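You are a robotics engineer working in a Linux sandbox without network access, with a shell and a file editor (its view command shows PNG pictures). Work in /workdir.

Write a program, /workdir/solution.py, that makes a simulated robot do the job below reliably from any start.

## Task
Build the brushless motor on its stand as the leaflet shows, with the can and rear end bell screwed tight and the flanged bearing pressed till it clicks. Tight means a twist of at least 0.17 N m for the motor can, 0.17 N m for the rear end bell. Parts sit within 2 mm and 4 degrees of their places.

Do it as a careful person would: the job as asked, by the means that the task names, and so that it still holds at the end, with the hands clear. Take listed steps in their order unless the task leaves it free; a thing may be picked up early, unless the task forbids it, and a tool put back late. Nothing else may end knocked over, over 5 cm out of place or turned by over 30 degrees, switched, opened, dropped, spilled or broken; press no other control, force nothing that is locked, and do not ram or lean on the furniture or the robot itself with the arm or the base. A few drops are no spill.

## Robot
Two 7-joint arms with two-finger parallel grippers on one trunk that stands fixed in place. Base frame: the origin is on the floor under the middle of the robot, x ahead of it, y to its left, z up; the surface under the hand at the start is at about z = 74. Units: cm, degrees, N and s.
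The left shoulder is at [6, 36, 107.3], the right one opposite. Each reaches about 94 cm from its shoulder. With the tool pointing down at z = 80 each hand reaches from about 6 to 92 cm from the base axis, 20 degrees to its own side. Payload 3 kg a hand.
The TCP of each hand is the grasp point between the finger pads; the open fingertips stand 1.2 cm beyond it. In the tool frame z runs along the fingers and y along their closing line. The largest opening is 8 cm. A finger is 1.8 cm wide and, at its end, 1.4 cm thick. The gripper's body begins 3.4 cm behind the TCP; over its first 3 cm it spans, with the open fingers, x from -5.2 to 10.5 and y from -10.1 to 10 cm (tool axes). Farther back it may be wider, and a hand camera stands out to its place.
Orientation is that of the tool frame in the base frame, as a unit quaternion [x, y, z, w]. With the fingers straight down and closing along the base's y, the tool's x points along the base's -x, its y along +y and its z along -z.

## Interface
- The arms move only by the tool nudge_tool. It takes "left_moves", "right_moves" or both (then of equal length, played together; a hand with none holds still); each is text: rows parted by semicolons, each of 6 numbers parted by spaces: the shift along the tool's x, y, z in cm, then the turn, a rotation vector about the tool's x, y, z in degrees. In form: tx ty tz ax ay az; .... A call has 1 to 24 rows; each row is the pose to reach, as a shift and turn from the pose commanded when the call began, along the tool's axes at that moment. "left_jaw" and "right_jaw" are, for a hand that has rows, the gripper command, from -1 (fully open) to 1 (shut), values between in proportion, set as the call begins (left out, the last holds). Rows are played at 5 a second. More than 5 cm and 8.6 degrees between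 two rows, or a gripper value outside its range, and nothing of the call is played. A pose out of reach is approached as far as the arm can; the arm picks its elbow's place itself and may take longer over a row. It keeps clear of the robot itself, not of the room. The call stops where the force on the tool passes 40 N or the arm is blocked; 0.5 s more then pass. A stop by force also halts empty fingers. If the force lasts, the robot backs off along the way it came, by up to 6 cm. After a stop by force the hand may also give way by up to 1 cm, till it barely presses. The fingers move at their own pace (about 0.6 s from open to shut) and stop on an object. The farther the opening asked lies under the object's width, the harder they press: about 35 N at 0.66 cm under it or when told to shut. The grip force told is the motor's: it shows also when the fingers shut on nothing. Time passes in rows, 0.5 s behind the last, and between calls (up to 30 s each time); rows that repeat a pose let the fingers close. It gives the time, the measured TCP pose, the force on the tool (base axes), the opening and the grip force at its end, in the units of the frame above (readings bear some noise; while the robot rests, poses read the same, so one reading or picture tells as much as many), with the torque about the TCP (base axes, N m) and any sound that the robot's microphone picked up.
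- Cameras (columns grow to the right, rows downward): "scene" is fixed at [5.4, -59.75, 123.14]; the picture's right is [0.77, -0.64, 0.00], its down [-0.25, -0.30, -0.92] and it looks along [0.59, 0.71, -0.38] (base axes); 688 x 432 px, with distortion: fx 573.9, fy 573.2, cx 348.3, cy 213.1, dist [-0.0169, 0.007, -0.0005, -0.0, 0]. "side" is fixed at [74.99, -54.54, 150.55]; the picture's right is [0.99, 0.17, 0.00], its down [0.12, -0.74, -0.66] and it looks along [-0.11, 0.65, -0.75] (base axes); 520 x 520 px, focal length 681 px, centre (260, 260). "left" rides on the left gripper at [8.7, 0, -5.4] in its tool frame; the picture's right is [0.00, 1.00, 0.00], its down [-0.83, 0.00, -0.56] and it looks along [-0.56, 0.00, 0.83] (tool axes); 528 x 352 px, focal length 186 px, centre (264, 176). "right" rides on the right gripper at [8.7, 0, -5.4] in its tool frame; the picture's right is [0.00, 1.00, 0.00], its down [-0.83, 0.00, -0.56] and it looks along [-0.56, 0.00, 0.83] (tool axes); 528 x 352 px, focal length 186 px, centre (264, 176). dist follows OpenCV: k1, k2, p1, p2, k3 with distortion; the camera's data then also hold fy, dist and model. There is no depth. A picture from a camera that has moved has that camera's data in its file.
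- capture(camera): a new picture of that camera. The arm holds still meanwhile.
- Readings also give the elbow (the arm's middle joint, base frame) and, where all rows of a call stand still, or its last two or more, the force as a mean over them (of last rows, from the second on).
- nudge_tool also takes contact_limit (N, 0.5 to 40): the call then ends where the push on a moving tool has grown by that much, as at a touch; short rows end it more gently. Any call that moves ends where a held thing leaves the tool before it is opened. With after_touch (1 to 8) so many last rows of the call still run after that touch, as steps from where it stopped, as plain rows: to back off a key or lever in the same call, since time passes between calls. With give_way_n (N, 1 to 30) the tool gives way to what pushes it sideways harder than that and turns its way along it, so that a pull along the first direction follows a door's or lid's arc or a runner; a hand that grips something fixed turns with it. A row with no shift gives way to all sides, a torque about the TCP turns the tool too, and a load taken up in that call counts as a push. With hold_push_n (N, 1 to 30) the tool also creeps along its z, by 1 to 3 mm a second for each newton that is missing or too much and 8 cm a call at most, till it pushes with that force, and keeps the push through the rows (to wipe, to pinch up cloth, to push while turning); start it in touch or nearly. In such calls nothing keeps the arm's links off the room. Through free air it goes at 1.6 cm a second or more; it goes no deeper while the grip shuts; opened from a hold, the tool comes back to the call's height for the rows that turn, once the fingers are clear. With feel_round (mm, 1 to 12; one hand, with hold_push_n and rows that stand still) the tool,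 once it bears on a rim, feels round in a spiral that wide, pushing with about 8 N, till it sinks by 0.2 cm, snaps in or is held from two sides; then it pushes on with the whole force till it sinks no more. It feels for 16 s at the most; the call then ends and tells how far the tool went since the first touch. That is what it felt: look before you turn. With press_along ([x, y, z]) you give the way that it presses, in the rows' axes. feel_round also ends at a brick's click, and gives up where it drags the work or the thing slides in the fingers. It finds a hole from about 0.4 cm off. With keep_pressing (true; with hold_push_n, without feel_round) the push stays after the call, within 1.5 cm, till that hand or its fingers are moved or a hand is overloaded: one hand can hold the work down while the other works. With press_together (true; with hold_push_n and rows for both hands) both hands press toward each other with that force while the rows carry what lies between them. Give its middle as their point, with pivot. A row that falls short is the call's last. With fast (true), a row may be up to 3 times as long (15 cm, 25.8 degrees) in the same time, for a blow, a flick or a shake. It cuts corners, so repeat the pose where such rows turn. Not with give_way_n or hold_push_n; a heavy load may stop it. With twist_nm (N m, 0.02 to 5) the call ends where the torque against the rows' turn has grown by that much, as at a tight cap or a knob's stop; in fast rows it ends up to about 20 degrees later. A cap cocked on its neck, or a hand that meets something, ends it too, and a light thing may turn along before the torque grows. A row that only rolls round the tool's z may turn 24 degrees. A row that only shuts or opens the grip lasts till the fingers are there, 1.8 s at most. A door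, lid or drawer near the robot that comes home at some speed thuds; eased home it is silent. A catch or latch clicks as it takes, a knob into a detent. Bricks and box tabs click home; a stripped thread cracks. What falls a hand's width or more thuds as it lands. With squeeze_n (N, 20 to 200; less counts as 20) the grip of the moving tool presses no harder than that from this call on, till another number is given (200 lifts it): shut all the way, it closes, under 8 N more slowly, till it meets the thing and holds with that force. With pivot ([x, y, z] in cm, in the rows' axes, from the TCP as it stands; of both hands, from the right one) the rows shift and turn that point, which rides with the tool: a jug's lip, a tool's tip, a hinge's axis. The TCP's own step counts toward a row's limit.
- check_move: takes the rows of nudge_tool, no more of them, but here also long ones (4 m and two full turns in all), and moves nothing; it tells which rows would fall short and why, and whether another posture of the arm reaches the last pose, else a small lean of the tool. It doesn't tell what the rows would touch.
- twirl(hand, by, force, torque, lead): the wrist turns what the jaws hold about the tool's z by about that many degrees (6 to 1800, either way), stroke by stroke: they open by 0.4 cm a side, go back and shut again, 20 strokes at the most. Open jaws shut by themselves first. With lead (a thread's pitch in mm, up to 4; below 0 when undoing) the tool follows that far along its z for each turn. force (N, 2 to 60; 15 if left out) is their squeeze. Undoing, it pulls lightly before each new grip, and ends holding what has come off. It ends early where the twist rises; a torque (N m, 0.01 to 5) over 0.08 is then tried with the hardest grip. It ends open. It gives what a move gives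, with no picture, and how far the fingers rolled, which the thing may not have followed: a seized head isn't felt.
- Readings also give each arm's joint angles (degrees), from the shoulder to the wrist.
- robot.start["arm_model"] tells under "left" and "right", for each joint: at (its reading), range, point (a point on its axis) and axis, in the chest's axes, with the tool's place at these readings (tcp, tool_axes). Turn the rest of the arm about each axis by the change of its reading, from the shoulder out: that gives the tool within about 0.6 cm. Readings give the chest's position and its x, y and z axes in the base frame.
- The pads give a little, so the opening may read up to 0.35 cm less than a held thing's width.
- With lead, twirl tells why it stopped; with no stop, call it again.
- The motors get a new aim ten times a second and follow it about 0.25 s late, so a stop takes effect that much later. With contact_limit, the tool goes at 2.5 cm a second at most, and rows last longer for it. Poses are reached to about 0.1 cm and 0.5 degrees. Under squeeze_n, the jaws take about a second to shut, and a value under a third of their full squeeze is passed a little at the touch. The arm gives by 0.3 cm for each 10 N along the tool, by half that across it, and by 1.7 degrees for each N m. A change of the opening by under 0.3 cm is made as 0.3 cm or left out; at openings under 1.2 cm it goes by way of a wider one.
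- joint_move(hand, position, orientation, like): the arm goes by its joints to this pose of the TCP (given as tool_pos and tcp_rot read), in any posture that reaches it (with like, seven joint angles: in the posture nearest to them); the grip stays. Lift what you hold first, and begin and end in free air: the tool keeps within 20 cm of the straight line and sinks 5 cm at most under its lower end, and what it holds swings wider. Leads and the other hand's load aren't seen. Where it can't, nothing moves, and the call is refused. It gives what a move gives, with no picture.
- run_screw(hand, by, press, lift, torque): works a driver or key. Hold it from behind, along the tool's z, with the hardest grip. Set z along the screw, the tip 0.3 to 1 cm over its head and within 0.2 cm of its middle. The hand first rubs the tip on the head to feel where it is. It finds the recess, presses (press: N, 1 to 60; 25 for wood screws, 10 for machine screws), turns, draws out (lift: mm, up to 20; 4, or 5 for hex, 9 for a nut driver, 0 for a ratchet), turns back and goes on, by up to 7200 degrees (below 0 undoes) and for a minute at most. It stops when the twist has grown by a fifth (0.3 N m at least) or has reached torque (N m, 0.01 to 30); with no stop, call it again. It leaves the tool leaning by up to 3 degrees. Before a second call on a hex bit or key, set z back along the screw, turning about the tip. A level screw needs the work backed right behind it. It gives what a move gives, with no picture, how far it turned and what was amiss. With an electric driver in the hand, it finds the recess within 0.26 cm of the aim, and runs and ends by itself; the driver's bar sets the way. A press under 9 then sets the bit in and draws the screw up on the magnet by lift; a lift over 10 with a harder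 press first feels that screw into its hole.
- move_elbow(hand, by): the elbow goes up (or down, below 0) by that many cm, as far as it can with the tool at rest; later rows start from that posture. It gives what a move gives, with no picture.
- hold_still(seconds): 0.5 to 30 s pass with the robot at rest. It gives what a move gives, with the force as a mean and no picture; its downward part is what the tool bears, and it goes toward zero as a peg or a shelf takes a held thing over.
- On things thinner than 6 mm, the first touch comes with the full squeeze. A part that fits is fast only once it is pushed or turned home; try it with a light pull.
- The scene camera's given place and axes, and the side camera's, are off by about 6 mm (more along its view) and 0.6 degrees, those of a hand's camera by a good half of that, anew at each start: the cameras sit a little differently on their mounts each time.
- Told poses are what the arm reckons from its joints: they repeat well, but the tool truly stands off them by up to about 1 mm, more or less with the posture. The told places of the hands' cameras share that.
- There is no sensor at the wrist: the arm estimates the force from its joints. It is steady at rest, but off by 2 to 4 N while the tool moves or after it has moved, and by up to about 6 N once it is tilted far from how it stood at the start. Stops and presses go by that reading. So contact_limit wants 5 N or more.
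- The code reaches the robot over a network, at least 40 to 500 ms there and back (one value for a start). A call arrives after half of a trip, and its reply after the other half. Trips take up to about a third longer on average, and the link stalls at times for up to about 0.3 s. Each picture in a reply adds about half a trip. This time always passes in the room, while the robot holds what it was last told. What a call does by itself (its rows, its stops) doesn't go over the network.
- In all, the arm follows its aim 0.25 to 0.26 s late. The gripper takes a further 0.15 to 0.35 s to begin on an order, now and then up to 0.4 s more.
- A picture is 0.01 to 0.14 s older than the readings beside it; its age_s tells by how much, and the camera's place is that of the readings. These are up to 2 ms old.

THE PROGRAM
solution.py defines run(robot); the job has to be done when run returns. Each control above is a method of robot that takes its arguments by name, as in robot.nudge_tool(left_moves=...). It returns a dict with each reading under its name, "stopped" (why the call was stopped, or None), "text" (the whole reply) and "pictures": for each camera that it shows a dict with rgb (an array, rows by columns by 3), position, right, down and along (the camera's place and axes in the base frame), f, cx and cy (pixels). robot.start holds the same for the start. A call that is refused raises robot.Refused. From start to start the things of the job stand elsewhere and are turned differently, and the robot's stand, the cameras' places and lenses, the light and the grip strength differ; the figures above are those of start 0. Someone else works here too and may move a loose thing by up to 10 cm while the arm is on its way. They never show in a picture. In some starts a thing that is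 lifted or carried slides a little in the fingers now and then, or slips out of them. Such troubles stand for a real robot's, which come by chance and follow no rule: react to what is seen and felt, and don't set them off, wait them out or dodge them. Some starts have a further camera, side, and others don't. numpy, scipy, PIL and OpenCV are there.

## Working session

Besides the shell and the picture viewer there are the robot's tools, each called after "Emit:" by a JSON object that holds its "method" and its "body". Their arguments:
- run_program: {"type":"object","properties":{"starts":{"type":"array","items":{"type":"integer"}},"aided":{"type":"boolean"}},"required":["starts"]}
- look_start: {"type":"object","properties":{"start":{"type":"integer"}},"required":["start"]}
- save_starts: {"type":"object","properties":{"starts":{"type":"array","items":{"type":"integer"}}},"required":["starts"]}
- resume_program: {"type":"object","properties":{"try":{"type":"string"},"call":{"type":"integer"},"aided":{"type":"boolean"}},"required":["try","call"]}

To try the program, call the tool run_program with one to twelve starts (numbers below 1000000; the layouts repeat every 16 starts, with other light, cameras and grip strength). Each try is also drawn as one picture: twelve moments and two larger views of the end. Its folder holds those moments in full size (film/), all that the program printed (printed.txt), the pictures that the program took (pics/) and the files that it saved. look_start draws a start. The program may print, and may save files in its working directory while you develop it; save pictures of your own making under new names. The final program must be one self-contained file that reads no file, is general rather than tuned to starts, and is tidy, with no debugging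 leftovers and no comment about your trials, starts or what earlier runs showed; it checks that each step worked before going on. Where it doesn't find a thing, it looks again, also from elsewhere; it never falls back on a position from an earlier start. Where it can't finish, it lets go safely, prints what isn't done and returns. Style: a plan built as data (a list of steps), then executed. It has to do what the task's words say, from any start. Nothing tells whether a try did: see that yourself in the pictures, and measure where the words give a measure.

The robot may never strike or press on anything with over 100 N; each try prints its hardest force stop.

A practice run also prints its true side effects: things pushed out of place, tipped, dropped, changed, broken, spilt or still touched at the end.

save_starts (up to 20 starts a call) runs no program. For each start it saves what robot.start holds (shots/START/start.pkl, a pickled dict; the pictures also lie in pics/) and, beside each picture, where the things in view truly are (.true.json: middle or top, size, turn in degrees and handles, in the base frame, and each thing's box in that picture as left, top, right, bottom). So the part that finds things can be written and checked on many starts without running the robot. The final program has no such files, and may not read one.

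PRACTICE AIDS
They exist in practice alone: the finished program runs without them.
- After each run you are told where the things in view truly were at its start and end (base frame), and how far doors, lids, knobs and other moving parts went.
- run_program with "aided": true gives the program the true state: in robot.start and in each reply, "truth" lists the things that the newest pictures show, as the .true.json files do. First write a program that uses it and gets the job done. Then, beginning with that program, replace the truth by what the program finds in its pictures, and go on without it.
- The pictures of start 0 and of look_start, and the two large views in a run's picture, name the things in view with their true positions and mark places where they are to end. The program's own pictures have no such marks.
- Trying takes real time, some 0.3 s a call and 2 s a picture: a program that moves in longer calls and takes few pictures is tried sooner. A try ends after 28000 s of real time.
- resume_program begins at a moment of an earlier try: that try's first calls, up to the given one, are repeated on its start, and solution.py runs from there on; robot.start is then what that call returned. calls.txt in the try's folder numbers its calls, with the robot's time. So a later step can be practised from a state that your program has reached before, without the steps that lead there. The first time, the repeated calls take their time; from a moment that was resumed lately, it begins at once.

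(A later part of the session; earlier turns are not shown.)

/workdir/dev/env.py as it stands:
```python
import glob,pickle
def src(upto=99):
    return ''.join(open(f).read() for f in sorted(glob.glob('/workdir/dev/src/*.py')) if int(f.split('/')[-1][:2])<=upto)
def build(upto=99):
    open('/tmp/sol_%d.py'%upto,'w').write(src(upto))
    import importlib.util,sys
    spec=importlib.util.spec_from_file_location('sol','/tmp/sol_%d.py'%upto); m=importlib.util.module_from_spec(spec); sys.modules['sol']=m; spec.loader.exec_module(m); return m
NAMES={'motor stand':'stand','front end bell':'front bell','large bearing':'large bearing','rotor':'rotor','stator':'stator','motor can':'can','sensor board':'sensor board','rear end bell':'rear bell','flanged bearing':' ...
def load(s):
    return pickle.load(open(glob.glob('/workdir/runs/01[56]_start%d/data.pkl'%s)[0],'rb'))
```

View /workdir/v/a.png

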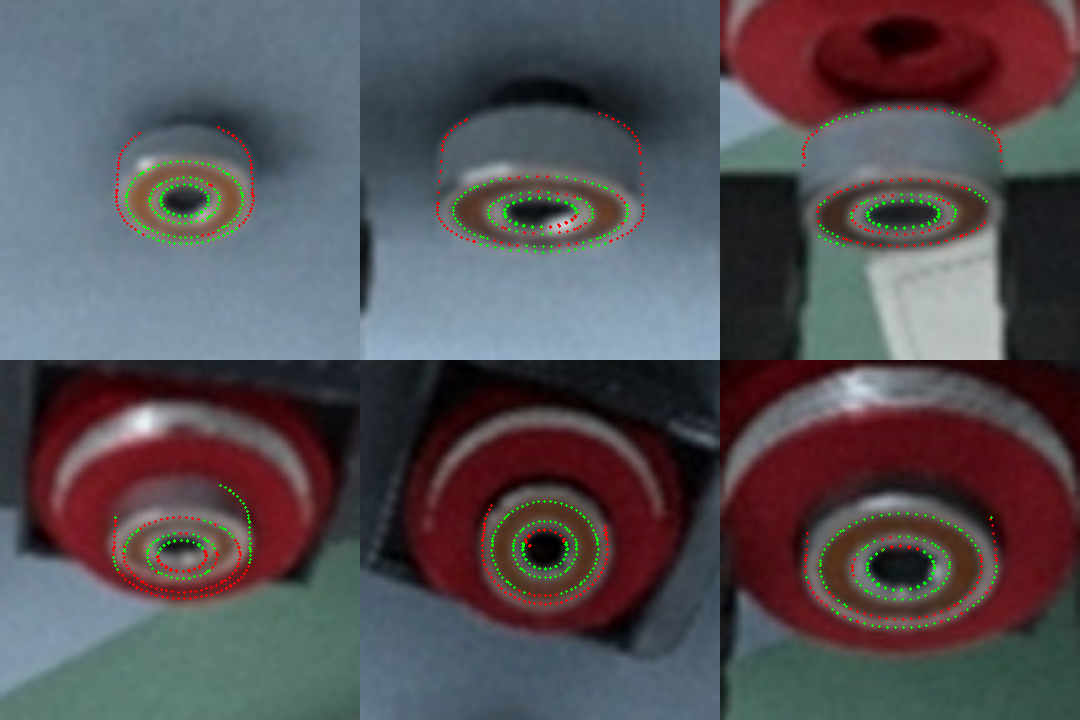

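```bash
cd /workdir/dev && ls -la . src && wc -l src/*.py && cat mk.py
```

```text
.:
total 208
drwxr-xr-x 3 agent agent 4096 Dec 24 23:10 .
drwxr-xr-x 8 agent agent 4096 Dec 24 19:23 ..
-rw-r--r-- 1 agent agent  185 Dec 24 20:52 all12.sh
-rw-r--r-- 1 agent agent  189 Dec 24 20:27 all9.sh
-rw-r--r-- 1 agent agent  752 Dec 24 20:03 crops.py
-rw-r--r-- 1 agent agent  143 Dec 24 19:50 data.py
-rw-r--r-- 1 agent agent 4891 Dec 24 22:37 debug.py
-rw-r--r-- 1 agent agent  655 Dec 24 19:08 e1.py
-rw-r--r-- 1 agent agent 1195 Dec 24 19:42 e10.py
-rw-r--r-- 1 agent agent 1403 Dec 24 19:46 e11.py
-rw-r--r-- 1 agent agent 2653 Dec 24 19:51 e12.py
-rw-r--r-- 1 agent agent  813 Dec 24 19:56 e13.py
-rw-r--r-- 1 agent agent 1267 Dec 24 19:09 e2.py
-rw-r--r-- 1 agent agent 1532 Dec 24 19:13 e3.py
-rw-r--r-- 1 agent agent 1491 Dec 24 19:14 e4.py
-rw-r--r-- 1 agent agent 1747 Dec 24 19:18 e5.py
-rw-r--r-- 1 agent agent  722 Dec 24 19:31 e6.py
-rw-r--r-- 1 agent agent  868 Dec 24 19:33 e7.py
-rw-r--r-- 1 agent agent 2236 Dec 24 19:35 e8.py
-rw-r--r-- 1 agent agent  622 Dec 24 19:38 e9.py
-rw-r--r-- 1 agent agent  809 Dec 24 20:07 env.py
-rw-r--r-- 1 agent agent  211 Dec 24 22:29 exp.py
-rw-r--r-- 1 agent agent 1458 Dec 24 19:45 hand_overlay.py
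-rwxr-xr-x 1 agent agent  412 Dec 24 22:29 lg.sh
-rw-r--r-- 1 agent agent 4112 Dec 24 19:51 lib0.py
-rw-r--r-- 1 agent agent  253 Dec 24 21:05 mk.py
-rw-r--r-- 1 agent agent  736 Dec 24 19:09 mont.py
-rw-r--r-- 1 agent agent 2352 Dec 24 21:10 pm.py
-rw-r--r-- 1 agent agent  908 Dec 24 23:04 rel.py
-rw-r--r-- 1 agent agent    0 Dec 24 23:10 short.py
drwxr-xr-x 2 agent agent 4096 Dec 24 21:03 src
-rw-r--r-- 1 agent agent  169 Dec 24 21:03 sub.py
-rw-r--r-- 1 agent agent  779 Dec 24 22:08 sum.py
-rw-r--r-- 1 agent agent 2601 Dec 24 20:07 t1.py
-rw-r--r-- 1 agent agent 1778 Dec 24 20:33 t10.py
-rw-r--r-- 1 agent agent  414 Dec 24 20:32 t11.py
-rw-r--r-- 1 agent agent 1734 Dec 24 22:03 t12.py
-rw-r--r-- 1 agent agent 1775 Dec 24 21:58 t13.py
-rw-r--r-- 1 agent agent 2014 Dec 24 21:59 t14.py
-rw-r--r-- 1 agent agent 1033 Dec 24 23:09 t15.py
-rw-r--r-- 1 agent agent 1621 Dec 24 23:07 t16.py
-rw-r--r-- 1 agent agent 1152 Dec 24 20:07 t2.py
-rw-r--r-- 1 agent agent 1107 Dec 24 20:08 t3.py
-rw-r--r-- 1 agent agent 2933 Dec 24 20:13 t4.py
-rw-r--r-- 1 agent agent  960 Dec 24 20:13 t5.py
-rw-r--r-- 1 agent agent  716 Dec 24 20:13 t6.py
-rw-r--r-- 1 agent agent  158 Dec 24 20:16 t7.py
-rw-r--r-- 1 agent agent 1437 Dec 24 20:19 t8.py
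-rw-r--r-- 1 agent agent 2367 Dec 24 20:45 t9.py
-rw-r--r-- 1 agent agent 1734 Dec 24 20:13 vt.py
-rw-r--r-- 1 agent agent 1132 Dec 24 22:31 x1.py

src:
total 112
drwxr-xr-x 2 agent agent  4096 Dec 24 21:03 .
drwxr-xr-x 3 agent agent  4096 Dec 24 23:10 ..
-rw-r--r-- 1 agent agent  9962 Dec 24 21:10 10_geometry.py
-rw-r--r-- 1 agent agent  8306 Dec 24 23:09 20_things.py
-rw-r--r-- 1 agent agent 11743 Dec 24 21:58 30_vision.py
-rw-r--r-- 1 agent agent 10207 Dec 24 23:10 35_search.py
-rw-r--r-- 1 agent agent  8304 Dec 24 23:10 38_scene.py
-rw-r--r-- 1 agent agent 10539 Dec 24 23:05 40_arm.py
-rw-r--r-- 1 agent agent 12683 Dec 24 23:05 50_plan.py
-rw-r--r-- 1 agent agent 14219 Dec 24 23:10 60_job.py
  231 src/10_geometry.py
  191 src/20_things.py
  222 src/30_vision.py
  190 src/35_search.py
  154 src/38_scene.py
  217 src/40_arm.py
  247 src/50_plan.py
  342 src/60_job.py
 1794 total
import sys; sys.path.insert(0,'/workdir/dev')
from env import src
s=src()
if 'final' not in sys.argv: s+=open('/workdir/dev/debug.py').read()
compile(s,'solution.py','exec'); open('/workdir/solution.py','w').write(s); print(len(s.splitlines()),'lines')
```

```bash
cd /workdir/dev && cat src/10_*.py src/20_*.py
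```

```text
"""Build the brushless motor on its stand.

The hand cameras find every part by fitting simple solid models to the
pictures.  The job itself is the list of steps in PLAN, which run() works
through, checking each step before it goes on.  Units: cm, degrees, N.
"""
import functools
import itertools
from dataclasses import dataclass, replace

import cv2
import numpy as np
from scipy.spatial import ConvexHull
from scipy.spatial.transform import Rotation

# ---------------------------------------------------------------- poses

FAR = 1e3
X, Y, UP = np.eye(3)


def unit(vectors):
    return vectors / (np.linalg.norm(vectors, axis=-1, keepdims=True) + 1e-12)


def turn(vector):
    """Rotation matrix of a rotation vector in degrees."""
    return Rotation.from_rotvec(np.array(vector, float), degrees=True).as_matrix()


def turn_of(matrix):
    return Rotation.from_matrix(matrix).as_rotvec(degrees=True)


def swing(start, end):
    """Rotation vector of the shortest turn from one direction to another."""
    return unit(np.cross(start, end)) * angle_between(start, end)[..., None]


def angle_between(first, second):
    return np.degrees(np.arccos(np.clip((unit(first) * unit(second)).sum(-1), -1, 1)))


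def heading(vectors):
    return np.degrees(np.arctan2(vectors[..., 1], vectors[..., 0]))


def wrapped(angle, period=360):
    return (angle + period / 2) % period - period / 2


def frame(position=(0, 0, 0), rotation=np.eye(3)):
    """A pose, or a stack of poses."""
    pose = np.tile(np.eye(4), (*np.broadcast_shapes(np.shape(position)[:-1], rotation.shape[:-2]), 1, 1))
    pose[..., :3, :3], pose[..., :3, 3] = rotation, position
    return pose


def spun(yaws):
    """Rotations about the upright."""
    return turn(np.multiply.outer(yaws, UP))


def inverse(poses):
    return np.linalg.inv(poses)


def shifted(pose, shift):
    return frame(pose[..., :3, 3] + shift, pose[..., :3, :3])


def uprighted(pose):
    """The pose turned about its origin by the least that brings its z straight up."""
    return frame(pose[:3, 3], turn(swing(pose[:3, 2], UP)) @ pose[:3, :3])


def placed(poses, points):
    """Points of a frame (or of each of a stack of frames) in the frame above it."""
    return points @ np.swapaxes(poses[..., :3, :3], -1, -2) + poses[..., None, :3, 3]


def twisted(pose, twist):
    """A pose shifted (cm) and turned (degrees) along its own axes."""
    return pose @ frame(twist[:3], turn(twist[3:]))


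def twist_between(start, end):
    step = inverse(start) @ end
    return np.concatenate([step[:3, 3], turn_of(step[:3, :3])])


def grid(*axes):
    return np.array(list(itertools.product(*axes)), float)


# ---------------------------------------------------------------- shapes

@dataclass
class Solid:
    """An upright prism.  A section is (radius, half length, half width):
    what a circle and a rectangle have in common.  The inner one is hollow."""
    material: str
    low: float
    high: float
    outer: tuple
    inner: tuple = (0, 0, 0)
    middle: tuple = (0, 0)


def disc(radius):
    return (radius, FAR, FAR)


def ring(material, low, high, radius, bore=0):
    return Solid(material, low, high, disc(radius), disc(bore))


def box(material, xs, ys, zs):
    return Solid(material, *zs, (FAR, np.ptp(xs) / 2, np.ptp(ys) / 2), middle=(np.mean(xs), np.mean(ys)))


def outline(section, spacing):
    """Points round a section, its corners among them."""
    radius, length, width = section
    corner = np.arctan2(width, length)
    count = max(24, 4 * int(2 * min(radius, max(length, width)) / spacing))
    angles = np.linspace(0, 2 * np.pi, count, endpoint=False) + 0.01
    angles = np.sort(np.r_[angles, corner, np.pi - corner, np.pi + corner, 2 * np.pi - corner])
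    rays = np.c_[np.cos(angles), np.sin(angles)]
    return rays * np.minimum(radius, (np.array([length, width]) / np.abs(rays)).min(1))[:, None]


def section_gap(sections, flat):
    """Signed distance of points [N, S, 2] from S sections."""
    over = np.abs(flat) - sections[:, 1:]
    to_box = np.linalg.norm(np.maximum(over, 0), axis=-1) + np.minimum(over.max(-1), 0)
    return np.maximum(np.linalg.norm(flat, axis=-1) - sections[:, 0], to_box)


def section_span(sections, origins, rays):
    """Where N rays enter and leave S sections; they miss where they enter last."""
    square = (rays[:, :2] ** 2).sum(1)[:, None]
    along = rays[:, :2] @ origins.T
    root = np.sqrt(np.maximum(along ** 2 - square * ((origins ** 2).sum(1) - sections[:, 0] ** 2), 0))
    enter, leave = (-along - root) / square, (-along + root) / square
    for axis in (0, 1):
        middle = -origins[:, axis] / rays[:, axis, None]
        half = sections[:, 1 + axis] / np.abs(rays[:, axis, None])
        enter, leave = np.maximum(enter, middle - half), np.minimum(leave, middle + half)
    return enter, leave


class Shape:
    """A rigid thing made of solids, sampled for drawing, fitting and clearance."""

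    def __init__(self, *solids, spacing=0.3):
        self.solids, self.spacing = solids, spacing
        self.low, self.high, self.outer, self.inner, self.middle = (
            np.array([getattr(solid, key) for solid in solids], float)
            for key in ("low", "high", "outer", "inner", "middle"))
        self.materials = np.array([MATERIALS.index(solid.material) for solid in solids])
        self.rims = [(outline(section, spacing) + solid.middle, solid)
                     for solid in solids for section in (solid.outer, solid.inner) if min(section) > 0]
        self.skin, self.normals, self.paint = self._sample_skin()
        self.bottom, self.top = self.low.min(), self.high.max()
        self.radius = max(np.linalg.norm(rim, axis=1).max() for rim, _ in self.rims)
        self.extent = np.hypot(self.radius, max(-self.bottom, self.top))
        self.brinks = np.concatenate([np.c_[rim, np.full(len(rim), height)]
                                      for rim, solid in self.rims for height in (solid.low, solid.high)])
        self.hull = np.concatenate([points[np.unique((points / 0.6).round(), axis=0, return_index=True)[1]]
                                    for points in (self.brinks, self.skin)])

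    def _sample_skin(self):
        """Evenly spread surface points that face outward, with normals and materials."""
        points, normals, paint = [], [], []
        for solid, material in zip(self.solids, self.materials):
            rim = outline(solid.outer, self.spacing)
            edge = np.roll(rim, -1, 0) - np.roll(rim, 1, 0)
            outward = unit(np.c_[edge[:, 1], -edge[:, 0], np.zeros(len(rim))])
            layers = max(1, round((solid.high - solid.low) / self.spacing))
            heights = solid.low + (solid.high - solid.low) * (np.arange(layers) + 0.5) / layers
            faces = [(rim, height, outward) for height in heights]
            cap = grid(*(np.linspace(-half, half, 2 + int(2 * half / self.spacing)) for half in 0.97 * rim.max(0)))
            inside = section_gap(np.array([solid.outer, solid.inner]), cap[:, None])
            cap = cap[(inside[:, 0] < 0) & (inside[:, 1] > 0)]
            faces += [(cap, solid.low, -UP), (cap, solid.high, UP)]
            for flat, height, normal in faces:
                points.append(np.c_[flat + solid.middle, np.full(len(flat), height)])
                normals.append(np.broadcast_to(normal, points[-1].shape))
                paint.append(np.full(len(flat), material))
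        points, normals, paint = (np.concatenate(rows) for rows in (points, normals, paint))
        bare = self.gap(points + 0.04 * normals, hollow=True) > 0
        return points[bare], normals[bare], paint[bare]

    def gap(self, points, hollow=False):
        """Signed distance of points from the shape."""
        flat = points[:, None, :2] - self.middle
        side = section_gap(self.outer, flat)
        if hollow:
            side = np.maximum(side, np.where(self.inner[:, 0] > 0, -section_gap(self.inner, flat), -FAR))
        end = np.maximum(self.low - points[:, 2:], points[:, 2:] - self.high)
        return (np.hypot(np.maximum(side, 0), np.maximum(end, 0)) + np.minimum(np.maximum(side, end), 0)).min(1)

    def cast(self, origin, rays):
        """Depth and material of what rays from one point hit first (FAR for a miss)."""
        rays = np.where(np.abs(rays) < 1e-9, 1e-9, rays)
        ends = (np.array([self.low, self.high])[:, None] - origin[2]) / rays[:, 2:]
        enter, leave = section_span(self.outer, origin[:2] - self.middle, rays)
        enter, leave = np.maximum(enter, ends.min(0)), np.minimum(leave, ends.max(0))
        bore_in, bore_out = section_span(self.inner, origin[:2] - self.middle, rays)
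        depth = np.where((bore_in < enter) & (enter < bore_out), bore_out, enter)
        depth = np.where((depth < leave) & (depth > 0), depth, FAR)
        return depth.min(1), self.materials[depth.argmin(1)]

    def edges(self, eye):
        """Points and directions of the rims, and of the sides as they stand out from the eye."""
        points, directions = [], []
        for rim, solid in self.rims:
            before, after = unit(rim - np.roll(rim, 1, 0)), unit(np.roll(rim, -1, 0) - rim)
            smooth = (before * after).sum(1) > 0.9
            for height in (solid.low, solid.high):
                points.append(np.c_[rim, np.full(len(rim), height)][smooth])
                directions.append(np.c_[before + after, np.zeros(len(rim))][smooth])
            sight, ahead = rim - eye[:2], solid.middle - eye[:2]
            bearing = np.arctan2(sight @ (-ahead[1], ahead[0]), sight @ ahead)
            heights = np.arange(solid.low + self.spacing / 2, solid.high - self.spacing / 4, self.spacing)
            for corner in rim[[bearing.argmin(), bearing.argmax()]]:
                points.append(np.c_[np.tile(corner, (len(heights), 1)), heights])
                directions.append(np.tile(UP, (len(heights), 1)))
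        return np.concatenate(points), np.concatenate(directions)


# ---------------------------------------------------------------- the things

# Material: hue and its latitude (degrees), range of saturation and range of brightness after
# white balance, and for the plain ones a tone (how light they are beside each other).
COLOURS = {
    "other": (0, 180, 1, 2, 0, 300, 0.5),
    "table": (120, 22, 0.05, 0.14, 45, 160, 0),
    "board": (180, 20, 0.045, 0.11, 85, 220, 1),
    "paper": (0, 180, -1, 0.04, 100, 300, 1),
    "steel": (0, 180, -1, 0.05, 65, 300, 0.5),
    "dark": (0, 180, -1, 0.16, 0, 90, -1),
    "black": (0, 180, -1, 0.12, 0, 45, -2),
    "red": (-34, 11, 0.25, 1, 15, 220, None),
    "gold": (16, 12, 0.12, 1, 30, 260, None),
    "blue": (187, 14, 0.22, 1, 20, 220, None),
    "copper": (-13, 11, 0.15, 1, 25, 220, None),
    "orange": (-9, 14, 0.06, 1, 45, 220, None),
    "green": (107, 16, 0.16, 1, 15, 130, -0.7),
    "teal": (140, 22, 0.035, 1, 45, 220, None),
}
MATERIALS = list(COLOURS)
PALE = ("green", "teal")

SHAPES = {
    "stand": Shape(
        Solid("dark", -1.9, -0.68, (5.64, 4.52, 3.81)),
        Solid("dark", -0.68, 1.3, (FAR, 2.82, 2.47), disc(0.65)),
        Solid("dark", 1.3, 1.85, (FAR, 2.82, 2.47), (FAR, 2.57, 2.17)),
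        ring("black", -0.68, 1.29, 0.65, 0.63)),
    "bore": Shape(ring("dark", 1.2, 1.302, 1.4, 0.65), ring("black", -0.68, 1.3, 0.651, 0.62), spacing=0.1),
    "front bell": Shape(
        Solid("red", -0.8, 0.07, (2.48, FAR, 2.08), disc(0.5)),
        ring("steel", 0.12, 0.72, 2.09, 2.03),
        ring("red", 0.07, 0.37, 2.03, 0.5),
        ring("red", 0.37, 0.8, 2.03, 1.15), spacing=0.2),
    "large bearing": Shape(
        ring("steel", -0.35, 0.35, 1.1, 0.93),
        ring("orange", -0.35, 0.35, 0.93, 0.56),
        ring("steel", -0.35, 0.35, 0.56, 0.39),
        ring("black", -0.34, 0.34, 0.39, 0.38), spacing=0.12),
    "rotor": Shape(
        ring("steel", -5, 4.97, 0.38),
        ring("dark", -1.25, 2.46, 1.12),
        ring("gold", 2.46, 3.81, 0.78), spacing=0.2),
    "stator": Shape(
        ring("dark", -1.8, 1.8, 1.98, 1.27),
        ring("copper", 1.8, 2.2, 1.93, 1.3), ring("copper", 2.2, 2.33, 1.78, 1.38),
        ring("copper", -2.2, -1.8, 1.93, 1.3), ring("copper", -2.33, -2.2, 1.78, 1.38), spacing=0.25),
    "can": Shape(
        ring("blue", -3.15, 2.39, 2.47, 2.15),
        ring("blue", 2.34, 2.39, 2.2, 1.95),
        ring("steel", 2.44, 2.95, 2.03, 1.98),
        ring("blue", 2.39, 3.15, 1.98, 1.29)),
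    "sensor board": Shape(
        ring("green", -0.25, -0.08, 1.99, 0.86),
        ring("black", -0.08, 0.24, 1.13, 0.86),
        ring("dark", 0.24, 0.25, 1.13, 0.86), spacing=0.2),
    "rear bell": Shape(
        ring("gold", -0.87, 0.61, 2.48, 0.45),
        ring("gold", 0.61, 0.87, 2.48, 0.85), spacing=0.25),
    "flanged bearing": Shape(
        ring("steel", -0.35, 0.35, 0.8, 0.7), ring("steel", 0.2, 0.35, 0.95, 0.8),
        ring("teal", -0.35, 0.35, 0.7, 0.48),
        ring("steel", -0.35, 0.35, 0.48, 0.385),
        ring("black", -0.34, 0.34, 0.385, 0.375), spacing=0.1),
    "board": Shape(Solid("board", -0.02, 0, (24.9, 14, 21)), Solid("dark", -3, -0.02, (24.9, 14, 21)), spacing=1.0),
    "table": Shape(box("table", (-60, 60), (-70, 70), (-3, 0)), spacing=10),
    "resting arm": Shape(box("other", (-28, 28), (-15, 15), (0, 50)), spacing=10),
    "leaflet": Shape(box("paper", (-0.1, 20), (-22, 22), (-0.3, 31)), spacing=3),
}

# The materials that give each thing away, in the order in which they are sought.
MARKS = {
    "can": ["blue"], "front bell": ["red"], "rear bell": ["gold"], "stator": ["copper"],
    "stand": ["dark"], "rotor": ["dark"], "sensor board": ["green"],
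    "large bearing": ["orange", "steel"], "flanged bearing": ["teal", "steel"],
}
VIVID = ("can", "front bell", "rear bell", "stator")
KEYED = ("stand", "front bell")
LONG = ("can", "stator", "rotor")
REVERSIBLE = ("stator", "large bearing")

# The board's pegs: how high each holds its part, its own height and its radius.
PEGS = {"large bearing": (0.6, 0.6, 0.75), "flanged bearing": (0.6, 0.6, 0.7),
        "sensor board": (0.9, 0.9, 1.2), "rotor": (0, 2.4, 0.75)}


def opening_for(width):
    return min(width + 1.8, WIDEST)


@dataclass(frozen=True)
class Part:
    """How a part is held and where it goes.  Heights are along its axis, from its middle."""
    width: float        # between the fingers
    squeeze: float
    grip: float         # height of the TCP when it is held end on
    waist: float = 0    # height of the TCP when it is held aslant
    onto: str = ""      # what centres it
    entry: float = 0    # height over its seat at which it first meets something
    seat: float = 0     # height of its middle over the stand's when it has been set on
    run: float = 0      # how much farther it goes when it is screwed or pressed home
    dip: float = 0      # how much lower the fingers go for a thin part, unless they touch what it lies on

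    @property
    def opening(self):
        return opening_for(self.width)


PARTS = {
    "stand": Part(4.95, 60, 1.2),
    "front bell": Part(4.18, 25, 1.45, onto="stand", entry=0.6, seat=2.1),
    "large bearing": Part(2.2, 20, 1.2, onto="front bell", entry=0.4, seat=2.85),
    "rotor": Part(2.26, 30, 2.2, 1.2, onto="large bearing", entry=3.3, seat=4.9),
    "stator": Part(4.0, 30, 1.8, 0.5, onto="rotor", entry=4.5, seat=5.3),
    "can": Part(5.0, 35, 2.05, 1.2, onto="stator", entry=5.2, seat=5.65, run=0.3),
    "sensor board": Part(4.0, 20, 1.15, onto="can", entry=1.4, seat=8.75, dip=0.3),
    "rear bell": Part(5.0, 30, 0.7, onto="can", entry=0.8, seat=9.1, run=0.3),
    "flanged bearing": Part(1.9, 20, 1.2, onto="rear bell", entry=0.4, seat=9.85, run=0.1),
}

TABLE_LEVEL, BOARD_LEVEL = 74.0, 74.8
WORK_AREA = ((25, 100), (-45, 55))
LEAFLET_LEAN = 30
FINGERTIP, WIDEST = 1.25, 8.0
BOARD_COLOUR, FINGER_COLOUR = (115, 128, 142), (105, 108, 107)


@functools.cache
def hand_shape(opening):
    """The room that a hand takes up, in its tool frame."""
    fingers = [box("other", (-half, half), (side * opening / 2, side * (opening / 2 + thickness)), zs)
               for side in (-1, 1) for half, thickness, zs in ((0.9, 1.4, (-1, FINGERTIP)), (1.05, 2.7, (-3.4, -1)))]
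    return Shape(*fingers,
                 box("other", (-2.4, 2.4), (-10.4, 10.4), (-6, -3.3)), box("other", (-3.4, 3.4), (-10.6, 10.6), (-10, -6)),
                 box("other", (-5.5, -2.4), (-2.5, 2.5), (-9.5, -4.2)), box("other", (7.5, 11.4), (-1.5, 1.5), (-8.4, -4.2)),
                 box("other", (2.4, 8.5), (-1, 1), (-11, -6.2)),
                 ring("other", -15.5, -10, 8.5), ring("other", -30, -15.5, 7), spacing=3)


def finger_shapes(opening):
    """The pads of a hand, and what else of it stands in its camera's view."""
    pads, rest = [], [box("other", (-2.2, 2.1), (-10.2, 10.2), (-6, -3.5))]
    for side in (-1, 1):
        def across(inner, outer):
            return side * (opening / 2 + inner), side * (opening / 2 + outer)
        pads.append(box("black", (-0.88, 0.88), across(0.25, 0.935), (-0.57, 0.925)))
        rest += [box("black", (-0.89, 0.89), across(-0.05, 0.25), (-0.58, 0.935)),
                 box("steel", (-0.87, 0.87), across(0.935, 1.35), (-0.62, 0.915)),
                 box("steel", (-0.87, 0.87), across(1.0, 2.0), (-1.7, -0.62)),
                 box("other", (-1.05, 1.05), across(1.3, 2.6), (-2.6, -1.4)),
                 box("other", (-1.1, 1.1), across(0.9, 2.9), (-3.5, -2.6))]
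    return Shape(*pads, spacing=0.15), Shape(*rest, spacing=3)


@dataclass(eq=False)
class Body:
    """A thing in the room."""
    name: str
    shape: Shape
    pose: np.ndarray

    @property
    def centre(self):
        return self.pose[:3, 3]

    @property
    def axis(self):
        return self.pose[:3, 2]

    def copy(self):
        return replace(self)

    def gap(self, points):
        return self.shape.gap(placed(inverse(self.pose), points))

    @property
    def foot(self):
        return placed(self.pose, self.shape.brinks)[:, 2].min()

    @property
    def crown(self):
        return placed(self.pose, self.shape.brinks)[:, 2].max()


def carry(group, pose):
    """Bring the first body of a group to a pose, and the others along with it."""
    move = pose @ inverse(group[0].pose)
    for body in group:
        body.pose = move @ body.pose
```

```bash
cd /workdir/dev && cat src/30_*.py src/35_*.py
```

```text
# ---------------------------------------------------------------- pictures

MOUNT = frame((8.655, 0, -5.29), turn(-34.26 * Y) @ turn(90 * UP))
LEAST_AGREEMENT = 0.3
BOARD_DOUBT = (1, 1, 0.05, 0.05, 0.05, 3)
CHROMA = np.array([[1, 0, -1], np.array([-1, 2, -1]) / np.sqrt(3)])


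def ramp(values, start, width):
    return np.clip(0.5 + (values - start) / width, 0, 1)


def contrast(first, second):
    """The colour direction in which one material exceeds another, stronger for the pale ones."""
    def tint(material):
        hue, latitude = COLOURS[material][:2]
        direction = np.array([np.cos(np.radians(hue)), np.sin(np.radians(hue))]) @ CHROMA / np.sqrt(2)
        return direction * (latitude < 180) * (1.6 if material in PALE else 1)
    tones = [COLOURS[material][-1] for material in (first, second)]
    if None in tones:
        return tint(first) * (tones[0] is None) - tint(second) * (tones[1] is None)
    if abs(tones[0] - tones[1]) > 0.6:
        return np.full(3, 0.25 * np.sign(tones[0] - tones[1])) + tint(first) * (first in PALE) - tint(second) * (second in PALE)
    return tint(first) - tint(second)


CONTRAST = np.array([[contrast(first, second) for second in MATERIALS] for first in MATERIALS])


class Camera:
    """What has been learned about a hand camera: how far off its mount it sits, and its white balance."""
    doubt = (0.25, 0.25, 0.6, 0.3, 0.3, 0.3)

    def __init__(self):
        self.error = np.zeros(6)
        self.gain = np.ones(3, np.float32)


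def camera_pose(picture):
    axes = np.stack([picture["right"], picture["down"], picture["along"]], 1)
    return frame(picture["position"], Rotation.from_matrix(axes).as_matrix())


class View:
    """One picture of a hand camera; its own error is that of the arm's reckoning."""
    doubt = (0.025, 0.025, 0.025, 0.04, 0.04, 0.04)

    def __init__(self, picture, camera, opening, load=None):
        self.camera, self.rgb = camera, picture["rgb"]
        self.told = camera_pose(picture)
        self.tool = self.told @ inverse(MOUNT)
        self.focal, self.middle = picture["f"], np.array([picture["cx"], picture["cy"]]) - 0.5
        self.size = np.array(self.rgb.shape[1::-1])
        self.pads, self.fingers = (Body("hand", shape, self.tool) for shape in finger_shapes(opening))
        self.load = load and load.copy()
        self.hand = [self.pads, self.fingers] + ([self.load] if load else [])
        self.error = np.zeros(6)
        self.update()

    def update(self):
        """Take in what has been learned about the camera's place."""
        truly = twisted(self.told, self.error)
        self.pads.pose = self.fingers.pose = truly @ inverse(MOUNT)
        self.pose = twisted(truly, self.camera.error)
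        self.eye = self.pose[:3, 3]

    def project(self, points):
        local = (points - self.eye) @ self.pose[:3, :3]
        depth = local[..., 2]
        return self.middle + self.focal * local[..., :2] / np.maximum(depth, 0.1)[..., None], depth

    def rays(self, pixels):
        return np.c_[(pixels - self.middle) / self.focal, np.ones(len(pixels))] @ self.pose[:3, :3].T

    def ground(self, pixels, height):
        rays = self.rays(pixels)
        return self.eye + rays * ((height - self.eye[2]) / np.minimum(rays[:, 2], -1e-3))[:, None]

    def within(self, pixels, margin=0):
        return ((pixels >= margin) & (pixels <= self.size - 1 - margin)).all(-1)

    def cast(self, pixels, bodies):
        """Depth, material and number of the body that each pixel would show."""
        rays = self.rays(pixels)
        depth, material, owner = np.full(len(rays), FAR), np.zeros(len(rays), int), np.full(len(rays), -1)
        for number, body in enumerate(bodies):
            miss = np.linalg.norm(np.cross(unit(rays), body.centre - self.eye), axis=1)
            near = np.flatnonzero(miss < body.shape.extent)
            if len(near):
                axes = body.pose[:3, :3]
                hit, paint = body.shape.cast((self.eye - body.centre) @ axes, rays[near] @ axes)
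                front = hit < depth[near]
                depth[near[front]], material[near[front]], owner[near[front]] = hit[front], paint[front], number
        return depth, material, owner

    def colour_at(self, points):
        """The usual colour of those of the points that are in the picture."""
        pixels = self.project(points)[0]
        column, row = np.clip(pixels.round(), 0, self.size - 1)[self.within(pixels)].astype(int).T
        return np.median(self.rgb[row, column], 0)

    def balance_on_fingers(self):
        """A first white balance, from the grey of the wide open fingers."""
        spots = grid([1.05], [-5.4, -5.25, -5.1, 5.1, 5.25, 5.4], [-3, -2.9, -2.8])
        self.camera.gain = np.float32(FINGER_COLOUR / self.colour_at(placed(self.tool, spots)))

    def likeness(self):
        """How well each pixel matches each material, from 0 to 1: [material, row, column].
        The place of "other" is taken by the bare work top."""
        colour = cv2.GaussianBlur(self.rgb * self.camera.gain, (0, 0), 0.7) + 6
        light = colour.mean(2)
        chroma = colour @ CHROMA.T.astype(np.float32) / (3 * light[..., None])
        saturation, hue = cv2.cartToPolar(chroma[..., 0], chroma[..., 1], angleInDegrees=True)
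        maps = {material: (ramp(-np.abs(wrapped(hue - centre)), -latitude, latitude / 2) if latitude < 180 else 1)
                * ramp(saturation, low, abs(low) / 2) * ramp(-saturation, -high, high / 2)
                * ramp(light, dim, dim / 3 + 1) * ramp(-light, -bright, bright / 3)
                for material, (centre, latitude, low, high, dim, bright, _) in COLOURS.items()}
        maps["other"] = np.maximum(maps["table"], maps["board"])
        maps["dark"] *= 1 - maps["other"]
        return np.array(list(maps.values()), np.float16)

    def edge_offsets(self, body, others, reach):
        """Look for the body's edges within `reach` pixels of where its pose puts them.

        Gives the edge points, how their pixels move with them, how far off the
        picture has them, how much edge each stands for, and how clear it is there.
        """
        points, directions = body.shape.edges((self.eye - body.centre) @ body.pose[:3, :3])
        points, directions = placed(body.pose, points), unit(directions) @ body.pose[:3, :3].T
        pixels, depth = self.project(points)
        tangent = (self.project(points + 0.01 * directions)[0] - pixels) / 0.01
        normal = unit(tangent)[:, ::-1] * (1, -1)
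        keep = np.flatnonzero(self.within(pixels, reach + 3) & (depth > 2))
        scene = [body] + [other for other in (*self.hand, *others) if other is not body]
        back, front = (self.cast(pixels[keep] + side * normal[keep], scene) for side in (-0.2, 0.2))
        colour = CONTRAST[back[1], front[1]]
        nearest = np.minimum(back[0], front[0])
        own = np.where(back[0] < front[0], back[2], front[2]) == 0
        shows = own & (np.abs(nearest - depth[keep]) < 0.45) & colour.any(1)
        if body is not self.pads:
            for side in (-1.5, 1.5):
                hand = self.cast(pixels[keep] + side * normal[keep], self.hand[:2] if body is self.load else self.hand)[0]
                shows &= hand > depth[keep] + 3
        keep, colour = keep[shows], colour[shows]
        if not len(keep):
            return np.zeros((0, 3)), np.zeros((0, 3)), *np.zeros((3, 0))
        points, pixels, depth, normal = points[keep], pixels[keep], depth[keep], normal[keep]

        steps = np.arange(-round(2 * reach) - 4, round(2 * reach) + 5) / 2
        probes = (pixels[:, None] + steps[:, None] * normal[:, None]).astype(np.float32)
        profile = cv2.remap(self.rgb.astype(np.float32), probes, None, cv2.INTER_LINEAR) * self.camera.gain
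        level = profile.mean((1, 2)) + 20
        profile = np.einsum("nsc,nc->ns", profile, colour) / level[:, None]
        drop = sum(weight * (profile[:, 3 - k:len(steps) - 3 - k] - profile[:, 3 + k:len(steps) - 3 + k])
                   for k, weight in ((1, 0.4), (2, 0.4), (3, 0.2)))
        steps = steps[3:-3]
        best = 1 + (drop * np.exp(-0.4 * (steps / reach) ** 2))[:, 1:-1].argmax(1)
        before, peak, after = (drop[np.arange(len(drop)), best + k] for k in (-1, 0, 1))
        offset = steps[best] + np.clip(0.25 * (before - after) / np.minimum(before - 2 * peak + after, -1e-6), -0.5, 0.5)

        slope = np.c_[self.focal * normal, -((pixels - self.middle) * normal).sum(1)] / depth[:, None]
        length = np.minimum(np.linalg.norm(tangent[keep], axis=1) * body.shape.spacing, 2) / 2
        return points, slope @ self.pose[:3, :3].T, offset, length, np.clip(peak / 0.15, 0, 1) ** 2


def fit(views, free, others=(), axes=np.eye(3), reaches=(4, 3, 2, 1.5, 1.5), calibrate=False):
    """Move bodies till their edges lie on those in the pictures.

    `free` pairs each rigid group of bodies with the doubt of its present pose (cm and degrees
    along `axes`).  To calibrate, the cameras' mounts and the views' places are fitted too.
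    """
    groups = [group for group, _ in free]
    bodies = [body for group in groups for body in group]
    scene = bodies + [body for body in others if body not in bodies]
    eyes = list(dict.fromkeys(view.camera for view in views)) + list(views) if calibrate else []
    doubt = np.concatenate([doubt for _, doubt in free] + [eye.doubt for eye in eyes])
    moved = np.concatenate([np.zeros(6 * len(groups))] + [eye.error for eye in eyes])
    for reach in reaches:
        rows, offsets, weights = [], [], []
        for view in views:
            for body in bodies + [view.pads] * calibrate:
                points, slope, offset, length, clear = view.edge_offsets(body, scene, reach)
                row = np.zeros((len(points), len(groups + eyes), 6))
                for number, group in enumerate(groups):
                    if body in group:
                        row[:, number] = motion_rows(points - group[0].centre, slope, axes)
                for number, eye in enumerate(eyes, len(groups)):
                    if eye is view.camera or (eye is view and body is not view.pads):
                        row[:, number] = -motion_rows(points - view.eye, slope, view.pose[:3, :3])
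                rows.append(row.reshape(len(points), len(doubt)))
                offsets.append(offset)
                weights.append(length * clear)
        rows, offsets, weights = (np.concatenate(column) for column in (rows, offsets, weights))
        step = np.zeros(len(doubt))
        for _ in range(4):
            weighted = rows.T * (weights / (1 + ((offsets - rows @ step) / (0.3 * reach)) ** 2))
            step = np.linalg.solve(weighted @ rows + np.diag(doubt ** -2.0), weighted @ offsets - moved / doubt ** 2)
        moved += step
        for group, twist in zip(groups, step.reshape(-1, 6)):
            first = group[0]
            carry(group, frame(first.centre + axes @ twist[:3], turn(axes @ twist[3:]) @ first.pose[:3, :3]))
        for eye, error in zip(eyes, moved.reshape(-1, 6)[len(groups):]):
            eye.error = error.copy()
        for view in views:
            view.update()


def motion_rows(arms, slope, axes):
    """How far edge points move in the picture for a shift along and a turn about the axes."""
    return np.c_[slope @ axes, np.radians(np.cross(arms, slope)) @ axes]


def agreement(views, body, others=()):
    """The share of the body's edges that the pictures bear out, and how much edge they show."""
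    found = total = 0
    for view in views:
        _, _, offset, length, clear = view.edge_offsets(body, others, 2)
        found += (length * np.sqrt(clear) * (np.abs(offset) < 1)).sum()
        total += length.sum()
    return found / (total + 1e-9), total



# ---------------------------------------------------------------- finding things

class Evidence:
    """What some views say for each material, where nothing known is in the way."""
    coarse = 4

    def __init__(self, views):
        self.views = views
        self.likeness = [view.likeness() for view in views]
        columns, rows = (np.arange(0, size, self.coarse) + self.coarse / 2 for size in views[0].size)
        self.pixels, self.rows = grid(rows, columns)[:, ::-1], len(rows)
        self.clear_to = [self._map(view.cast(self.pixels, view.hand)[0]) for view in views]
        self.random = np.random.default_rng(0)
        self.xs, self.ys = (np.arange(low, high, 0.4) for low, high in WORK_AREA)

    def _map(self, values):
        return cv2.erode(np.float32(values).reshape(self.rows, -1), np.ones((2, 2)))

    def explain(self, *bodies):
        """Take the pixels of known bodies out of the count."""
        for view, clear_to in zip(self.views, self.clear_to):
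            clear_to *= self._map(view.cast(self.pixels, bodies)[0] == FAR)

    def screen(self, body):
        """Take what lies behind a body out of the count."""
        for view, clear_to in zip(self.views, self.clear_to):
            np.minimum(clear_to, self._map(view.cast(self.pixels, [body])[0]), out=clear_to)

    def confine(self, sides):
        """Take the pixels that look past the sides of the table out of the count."""
        for view, clear_to in zip(self.views, self.clear_to):
            ground = view.ground(self.pixels, TABLE_LEVEL)[:, :2]
            clear_to *= self._map((ground @ sides[:, :2].T + sides[:, 2]).max(1) < -0.7)

    def table_sides(self):
        bare = cv2.erode(np.uint8(self.share("table", TABLE_LEVEL, 0.8) > 0.6), np.ones((5, 5)))
        return ConvexHull(grid(self.xs, self.ys)[bare.ravel() > 0]).equations - (0, 0, 0.8)

    def sample(self, number, points, *paints):
        """Where one view sees these points, and how well they match each of the paints there."""
        view = self.views[number]
        pixels, depth = view.project(points)
        column, row = np.moveaxis(np.clip(pixels.round(), 0, view.size - 1).astype(int), -1, 0)
        clear_to = self.clear_to[number][row // self.coarse, column // self.coarse]
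        seen = np.float32(view.within(pixels) & (depth > 2) & (depth < clear_to))
        return seen, *(self.likeness[number][paint, row, column] * seen for paint in paints)

    def share(self, material, height, size):
        """A map of how much of a material the views see round each place on a level."""
        cells = grid(self.xs, self.ys, [height])
        seen, match = np.sum([self.sample(number, cells, MATERIALS.index(material))
                              for number in range(len(self.views))], 0).reshape(2, len(self.xs), -1)
        return cv2.GaussianBlur(match, (0, 0), size / 0.4) / (cv2.GaussianBlur(seen, (0, 0), size / 0.4) + 0.3)

    def spots(self, materials, height, size, count):
        """The places on a level where all of these materials show best."""
        share = np.prod([self.share(material, height, size) for material in materials], 0)
        peaks = np.argwhere((share == cv2.dilate(share, np.ones((7, 7)))) & (share > 0.08 ** len(materials)))
        peaks = peaks[np.argsort(-share[tuple(peaks.T)])[:count]]
        return np.c_[self.xs[peaks[:, 0]], self.ys[peaks[:, 1]], np.full(len(peaks), height)]

    def score(self, pattern, poses, halo=0):
        """For each pose, how much of the pattern looks right, less what looks like the bare
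        work top, and less what looks the same a halo's width beyond its outline."""
        skin, normals, paint = pattern
        points, normals = placed(poses, skin), normals @ np.swapaxes(poses[:, :3, :3], 1, 2)
        total = np.zeros(len(poses))
        for number, view in enumerate(self.views):
            sight = unit(view.eye - points)
            facing = (sight * normals).sum(-1)
            _, match, bare = self.sample(number, points, paint, MATERIALS.index("other"))
            total += ((match - bare * (1 - match)) * np.maximum(facing, 0)).mean(1)
            if halo:
                beyond = points + halo * unit(normals - facing[..., None] * sight)
                total -= 0.5 * (self.sample(number, beyond, paint)[1] * (np.abs(facing) < 0.35)).mean(1)
        return total

    def climb(self, pattern, pose, spread, halo=0, count=48, rounds=7):
        """The best score and pose near a guess, by sampling ever closer round the best."""
        mean, spread = np.zeros(6), np.array(spread, float)
        for _ in range(rounds):
            twists = mean + spread * self.random.normal(size=(count, 6))
            twists[0] = mean
            poses = frame(pose[:3, 3] + twists[:, :3], turn(twists[:, 3:]) @ pose[:3, :3])
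            scores = self.score(pattern, poses, halo)
            best = np.argsort(-scores)[:count // 6]
            mean, spread = twists[best].mean(0), 0.5 * (spread + twists[best].std(0))
        return scores[best[0]], poses[best[0]]


def pattern_of(shape, count=200):
    some = np.random.default_rng(0).permutation(len(shape.skin))[:count]
    return shape.skin[some], shape.normals[some], shape.paint[some]


def flat_pattern(**patches):
    points = np.concatenate(list(patches.values()))
    paint = np.repeat([MATERIALS.index(name) for name in patches], [len(patch) for patch in patches.values()])
    return points, np.tile(UP, (len(points), 1)), paint


def best_of(found, least):
    score, pose = max(found, key=lambda pair: pair[0], default=(0, None))
    return pose if score > least else None


def find_board(views):
    evidence, shape = Evidence(views), SHAPES["board"]
    pattern = flat_pattern(board=shape.skin[shape.paint == MATERIALS.index("board")][::3])
    pose = best_of((evidence.climb(pattern, frame(spot, spun(yaw)), (3, 3, 0, 0, 0, 15), rounds=12)
                    for spot in evidence.spots(["board"], BOARD_LEVEL, 9, 2) for yaw in (0, 90)), 0.15)
    return None if pose is None else Body("board", shape, pose)


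def find_leaflet(evidence, board):
    """The leaflet is paper that leans back from a strip of bare table beyond the board."""
    lean = frame(rotation=turn(LEAFLET_LEAN * Y))
    pattern = flat_pattern(
        paper=placed(lean, grid([0], np.arange(-20.5, 21), [0.5, 1.5, 3])),
        table=np.r_[grid([-0.5, -1.5], np.arange(-22.5, 23), [0]), grid([0.5, 1.5, 3], [-23, -22, 22, 23], [0])])
    guesses = board.centre * (1, 1, 0) + grid([18, 24], [-12, 0, 12], [TABLE_LEVEL])
    pose = best_of((evidence.climb(pattern, frame(guess), (3, 6, 0, 0, 0, 4), 0, 90, 10) for guess in guesses), 0.2)
    return None if pose is None else Body("leaflet", SHAPES["leaflet"], pose @ lean)


def resting_poses(name):
    """Ways in which a thing can rest: its rotations, and the height of its middle."""
    shape = SHAPES[name]
    ways = [(spun(np.arange(0, 180, 15) if name in KEYED else [0]), 0.2 - shape.bottom)]
    if name in LONG:
        ways.append((spun(np.arange(0, 360, 20)) @ turn(90 * Y), shape.radius - 0.3))
    return ways


def guises(name, pose, flipped=True):
    """A pose, and those that colours alone hardly tell from it."""
    ends = [0, 180] if flipped and name not in ("stand", *REVERSIBLE) else [0]
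    spins = [0, 45, 90, 135] if name in KEYED else [0]
    return [pose] + [pose @ frame(rotation=turn(end * X) @ spun(spin)) for end in ends for spin in spins if end or spin]


def refine(views, body, others, doubt=0.3, reaches=(4, 3, 2, 1.5)):
    """Fit a resting body to the pictures.  One that is nearly upright is taken to be so,
    and one that is nearly level with the table, the board or a peg to stand on it."""
    fit(views, [([body], [doubt] * 3 + [8] * 3)], others, reaches=reaches)
    upright = UP * np.sign(body.axis[2])
    if angle_between(body.axis, upright) < (15 if body.name == "stand" else 3 + 20 / body.shape.extent ** 2):
        body.pose = frame(body.centre, turn(swing(body.axis, upright)) @ body.pose[:3, :3])
        levels = np.array([TABLE_LEVEL, BOARD_LEVEL, BOARD_LEVEL + PEGS.get(body.name, (0,))[0]])
        drop = min(body.foot - levels, key=abs)
        standing = abs(drop) < 0.4
        body.pose = shifted(body.pose, -drop * standing * UP)
        fit(views, [([body], [0.3, 0.3, 0.025 if standing else 0.2, 0.01, 0.01, 4])], others, reaches=(3, 2, 1.5))


def could_rest(body, others, slack):
    """Whether a body is neither in the air nor sunk into something."""
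    hull = placed(body.pose, body.shape.hull)
    gap = min(other.gap(hull).min() for other in others)
    return -slack < gap < 0.9 + slack


def find(evidence, name, others, hints=()):
    """Search the views for a thing; None unless its colours and its edges are both there."""
    shape, pattern = SHAPES[name], pattern_of(SHAPES[name])
    halo, tilt = 0.3 + 0.15 * shape.radius, 1 if name == "stand" else 8
    guesses = list(hints)
    for rotations, height in resting_poses(name):
        for spot in evidence.spots(MARKS[name], BOARD_LEVEL + height, 0.6 * shape.radius, 7):
            poses = frame(spot, rotations)
            guesses.append(poses[evidence.score(pattern, poses, halo).argmax()])
    spread = (0.4 + 0.15 * shape.radius,) * 2 + (0.35, tilt, tilt, 10)
    climbed = [evidence.climb(pattern, guess, spread, halo) for guess in guesses]
    climbed = [(score, pose) for score, pose in climbed if could_rest(Body(name, shape, pose), others, 1.0)]
    climbed.sort(key=lambda pair: -pair[0])
    found = []
    for score, pose in climbed[:3]:
        if score < 0.6 * climbed[0][0]:
            break
        views = [view for view in evidence.views if view.within(view.project(pose[:3, 3])[0], -30)]
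        for guise in guises(name, pose) if views else ():
            body = Body(name, shape, guise)
            refine(views, body, others)
            share, length = agreement(views, body, others)
            if share > LEAST_AGREEMENT and length > 15 and could_rest(body, others, 0.5):
                likely = 0.3 if body.axis[2] < -0.7 and name not in REVERSIBLE else 1
                found.append((likely * score * length * (share - LEAST_AGREEMENT) ** 3, body))
    return best_of(found, 0)
```

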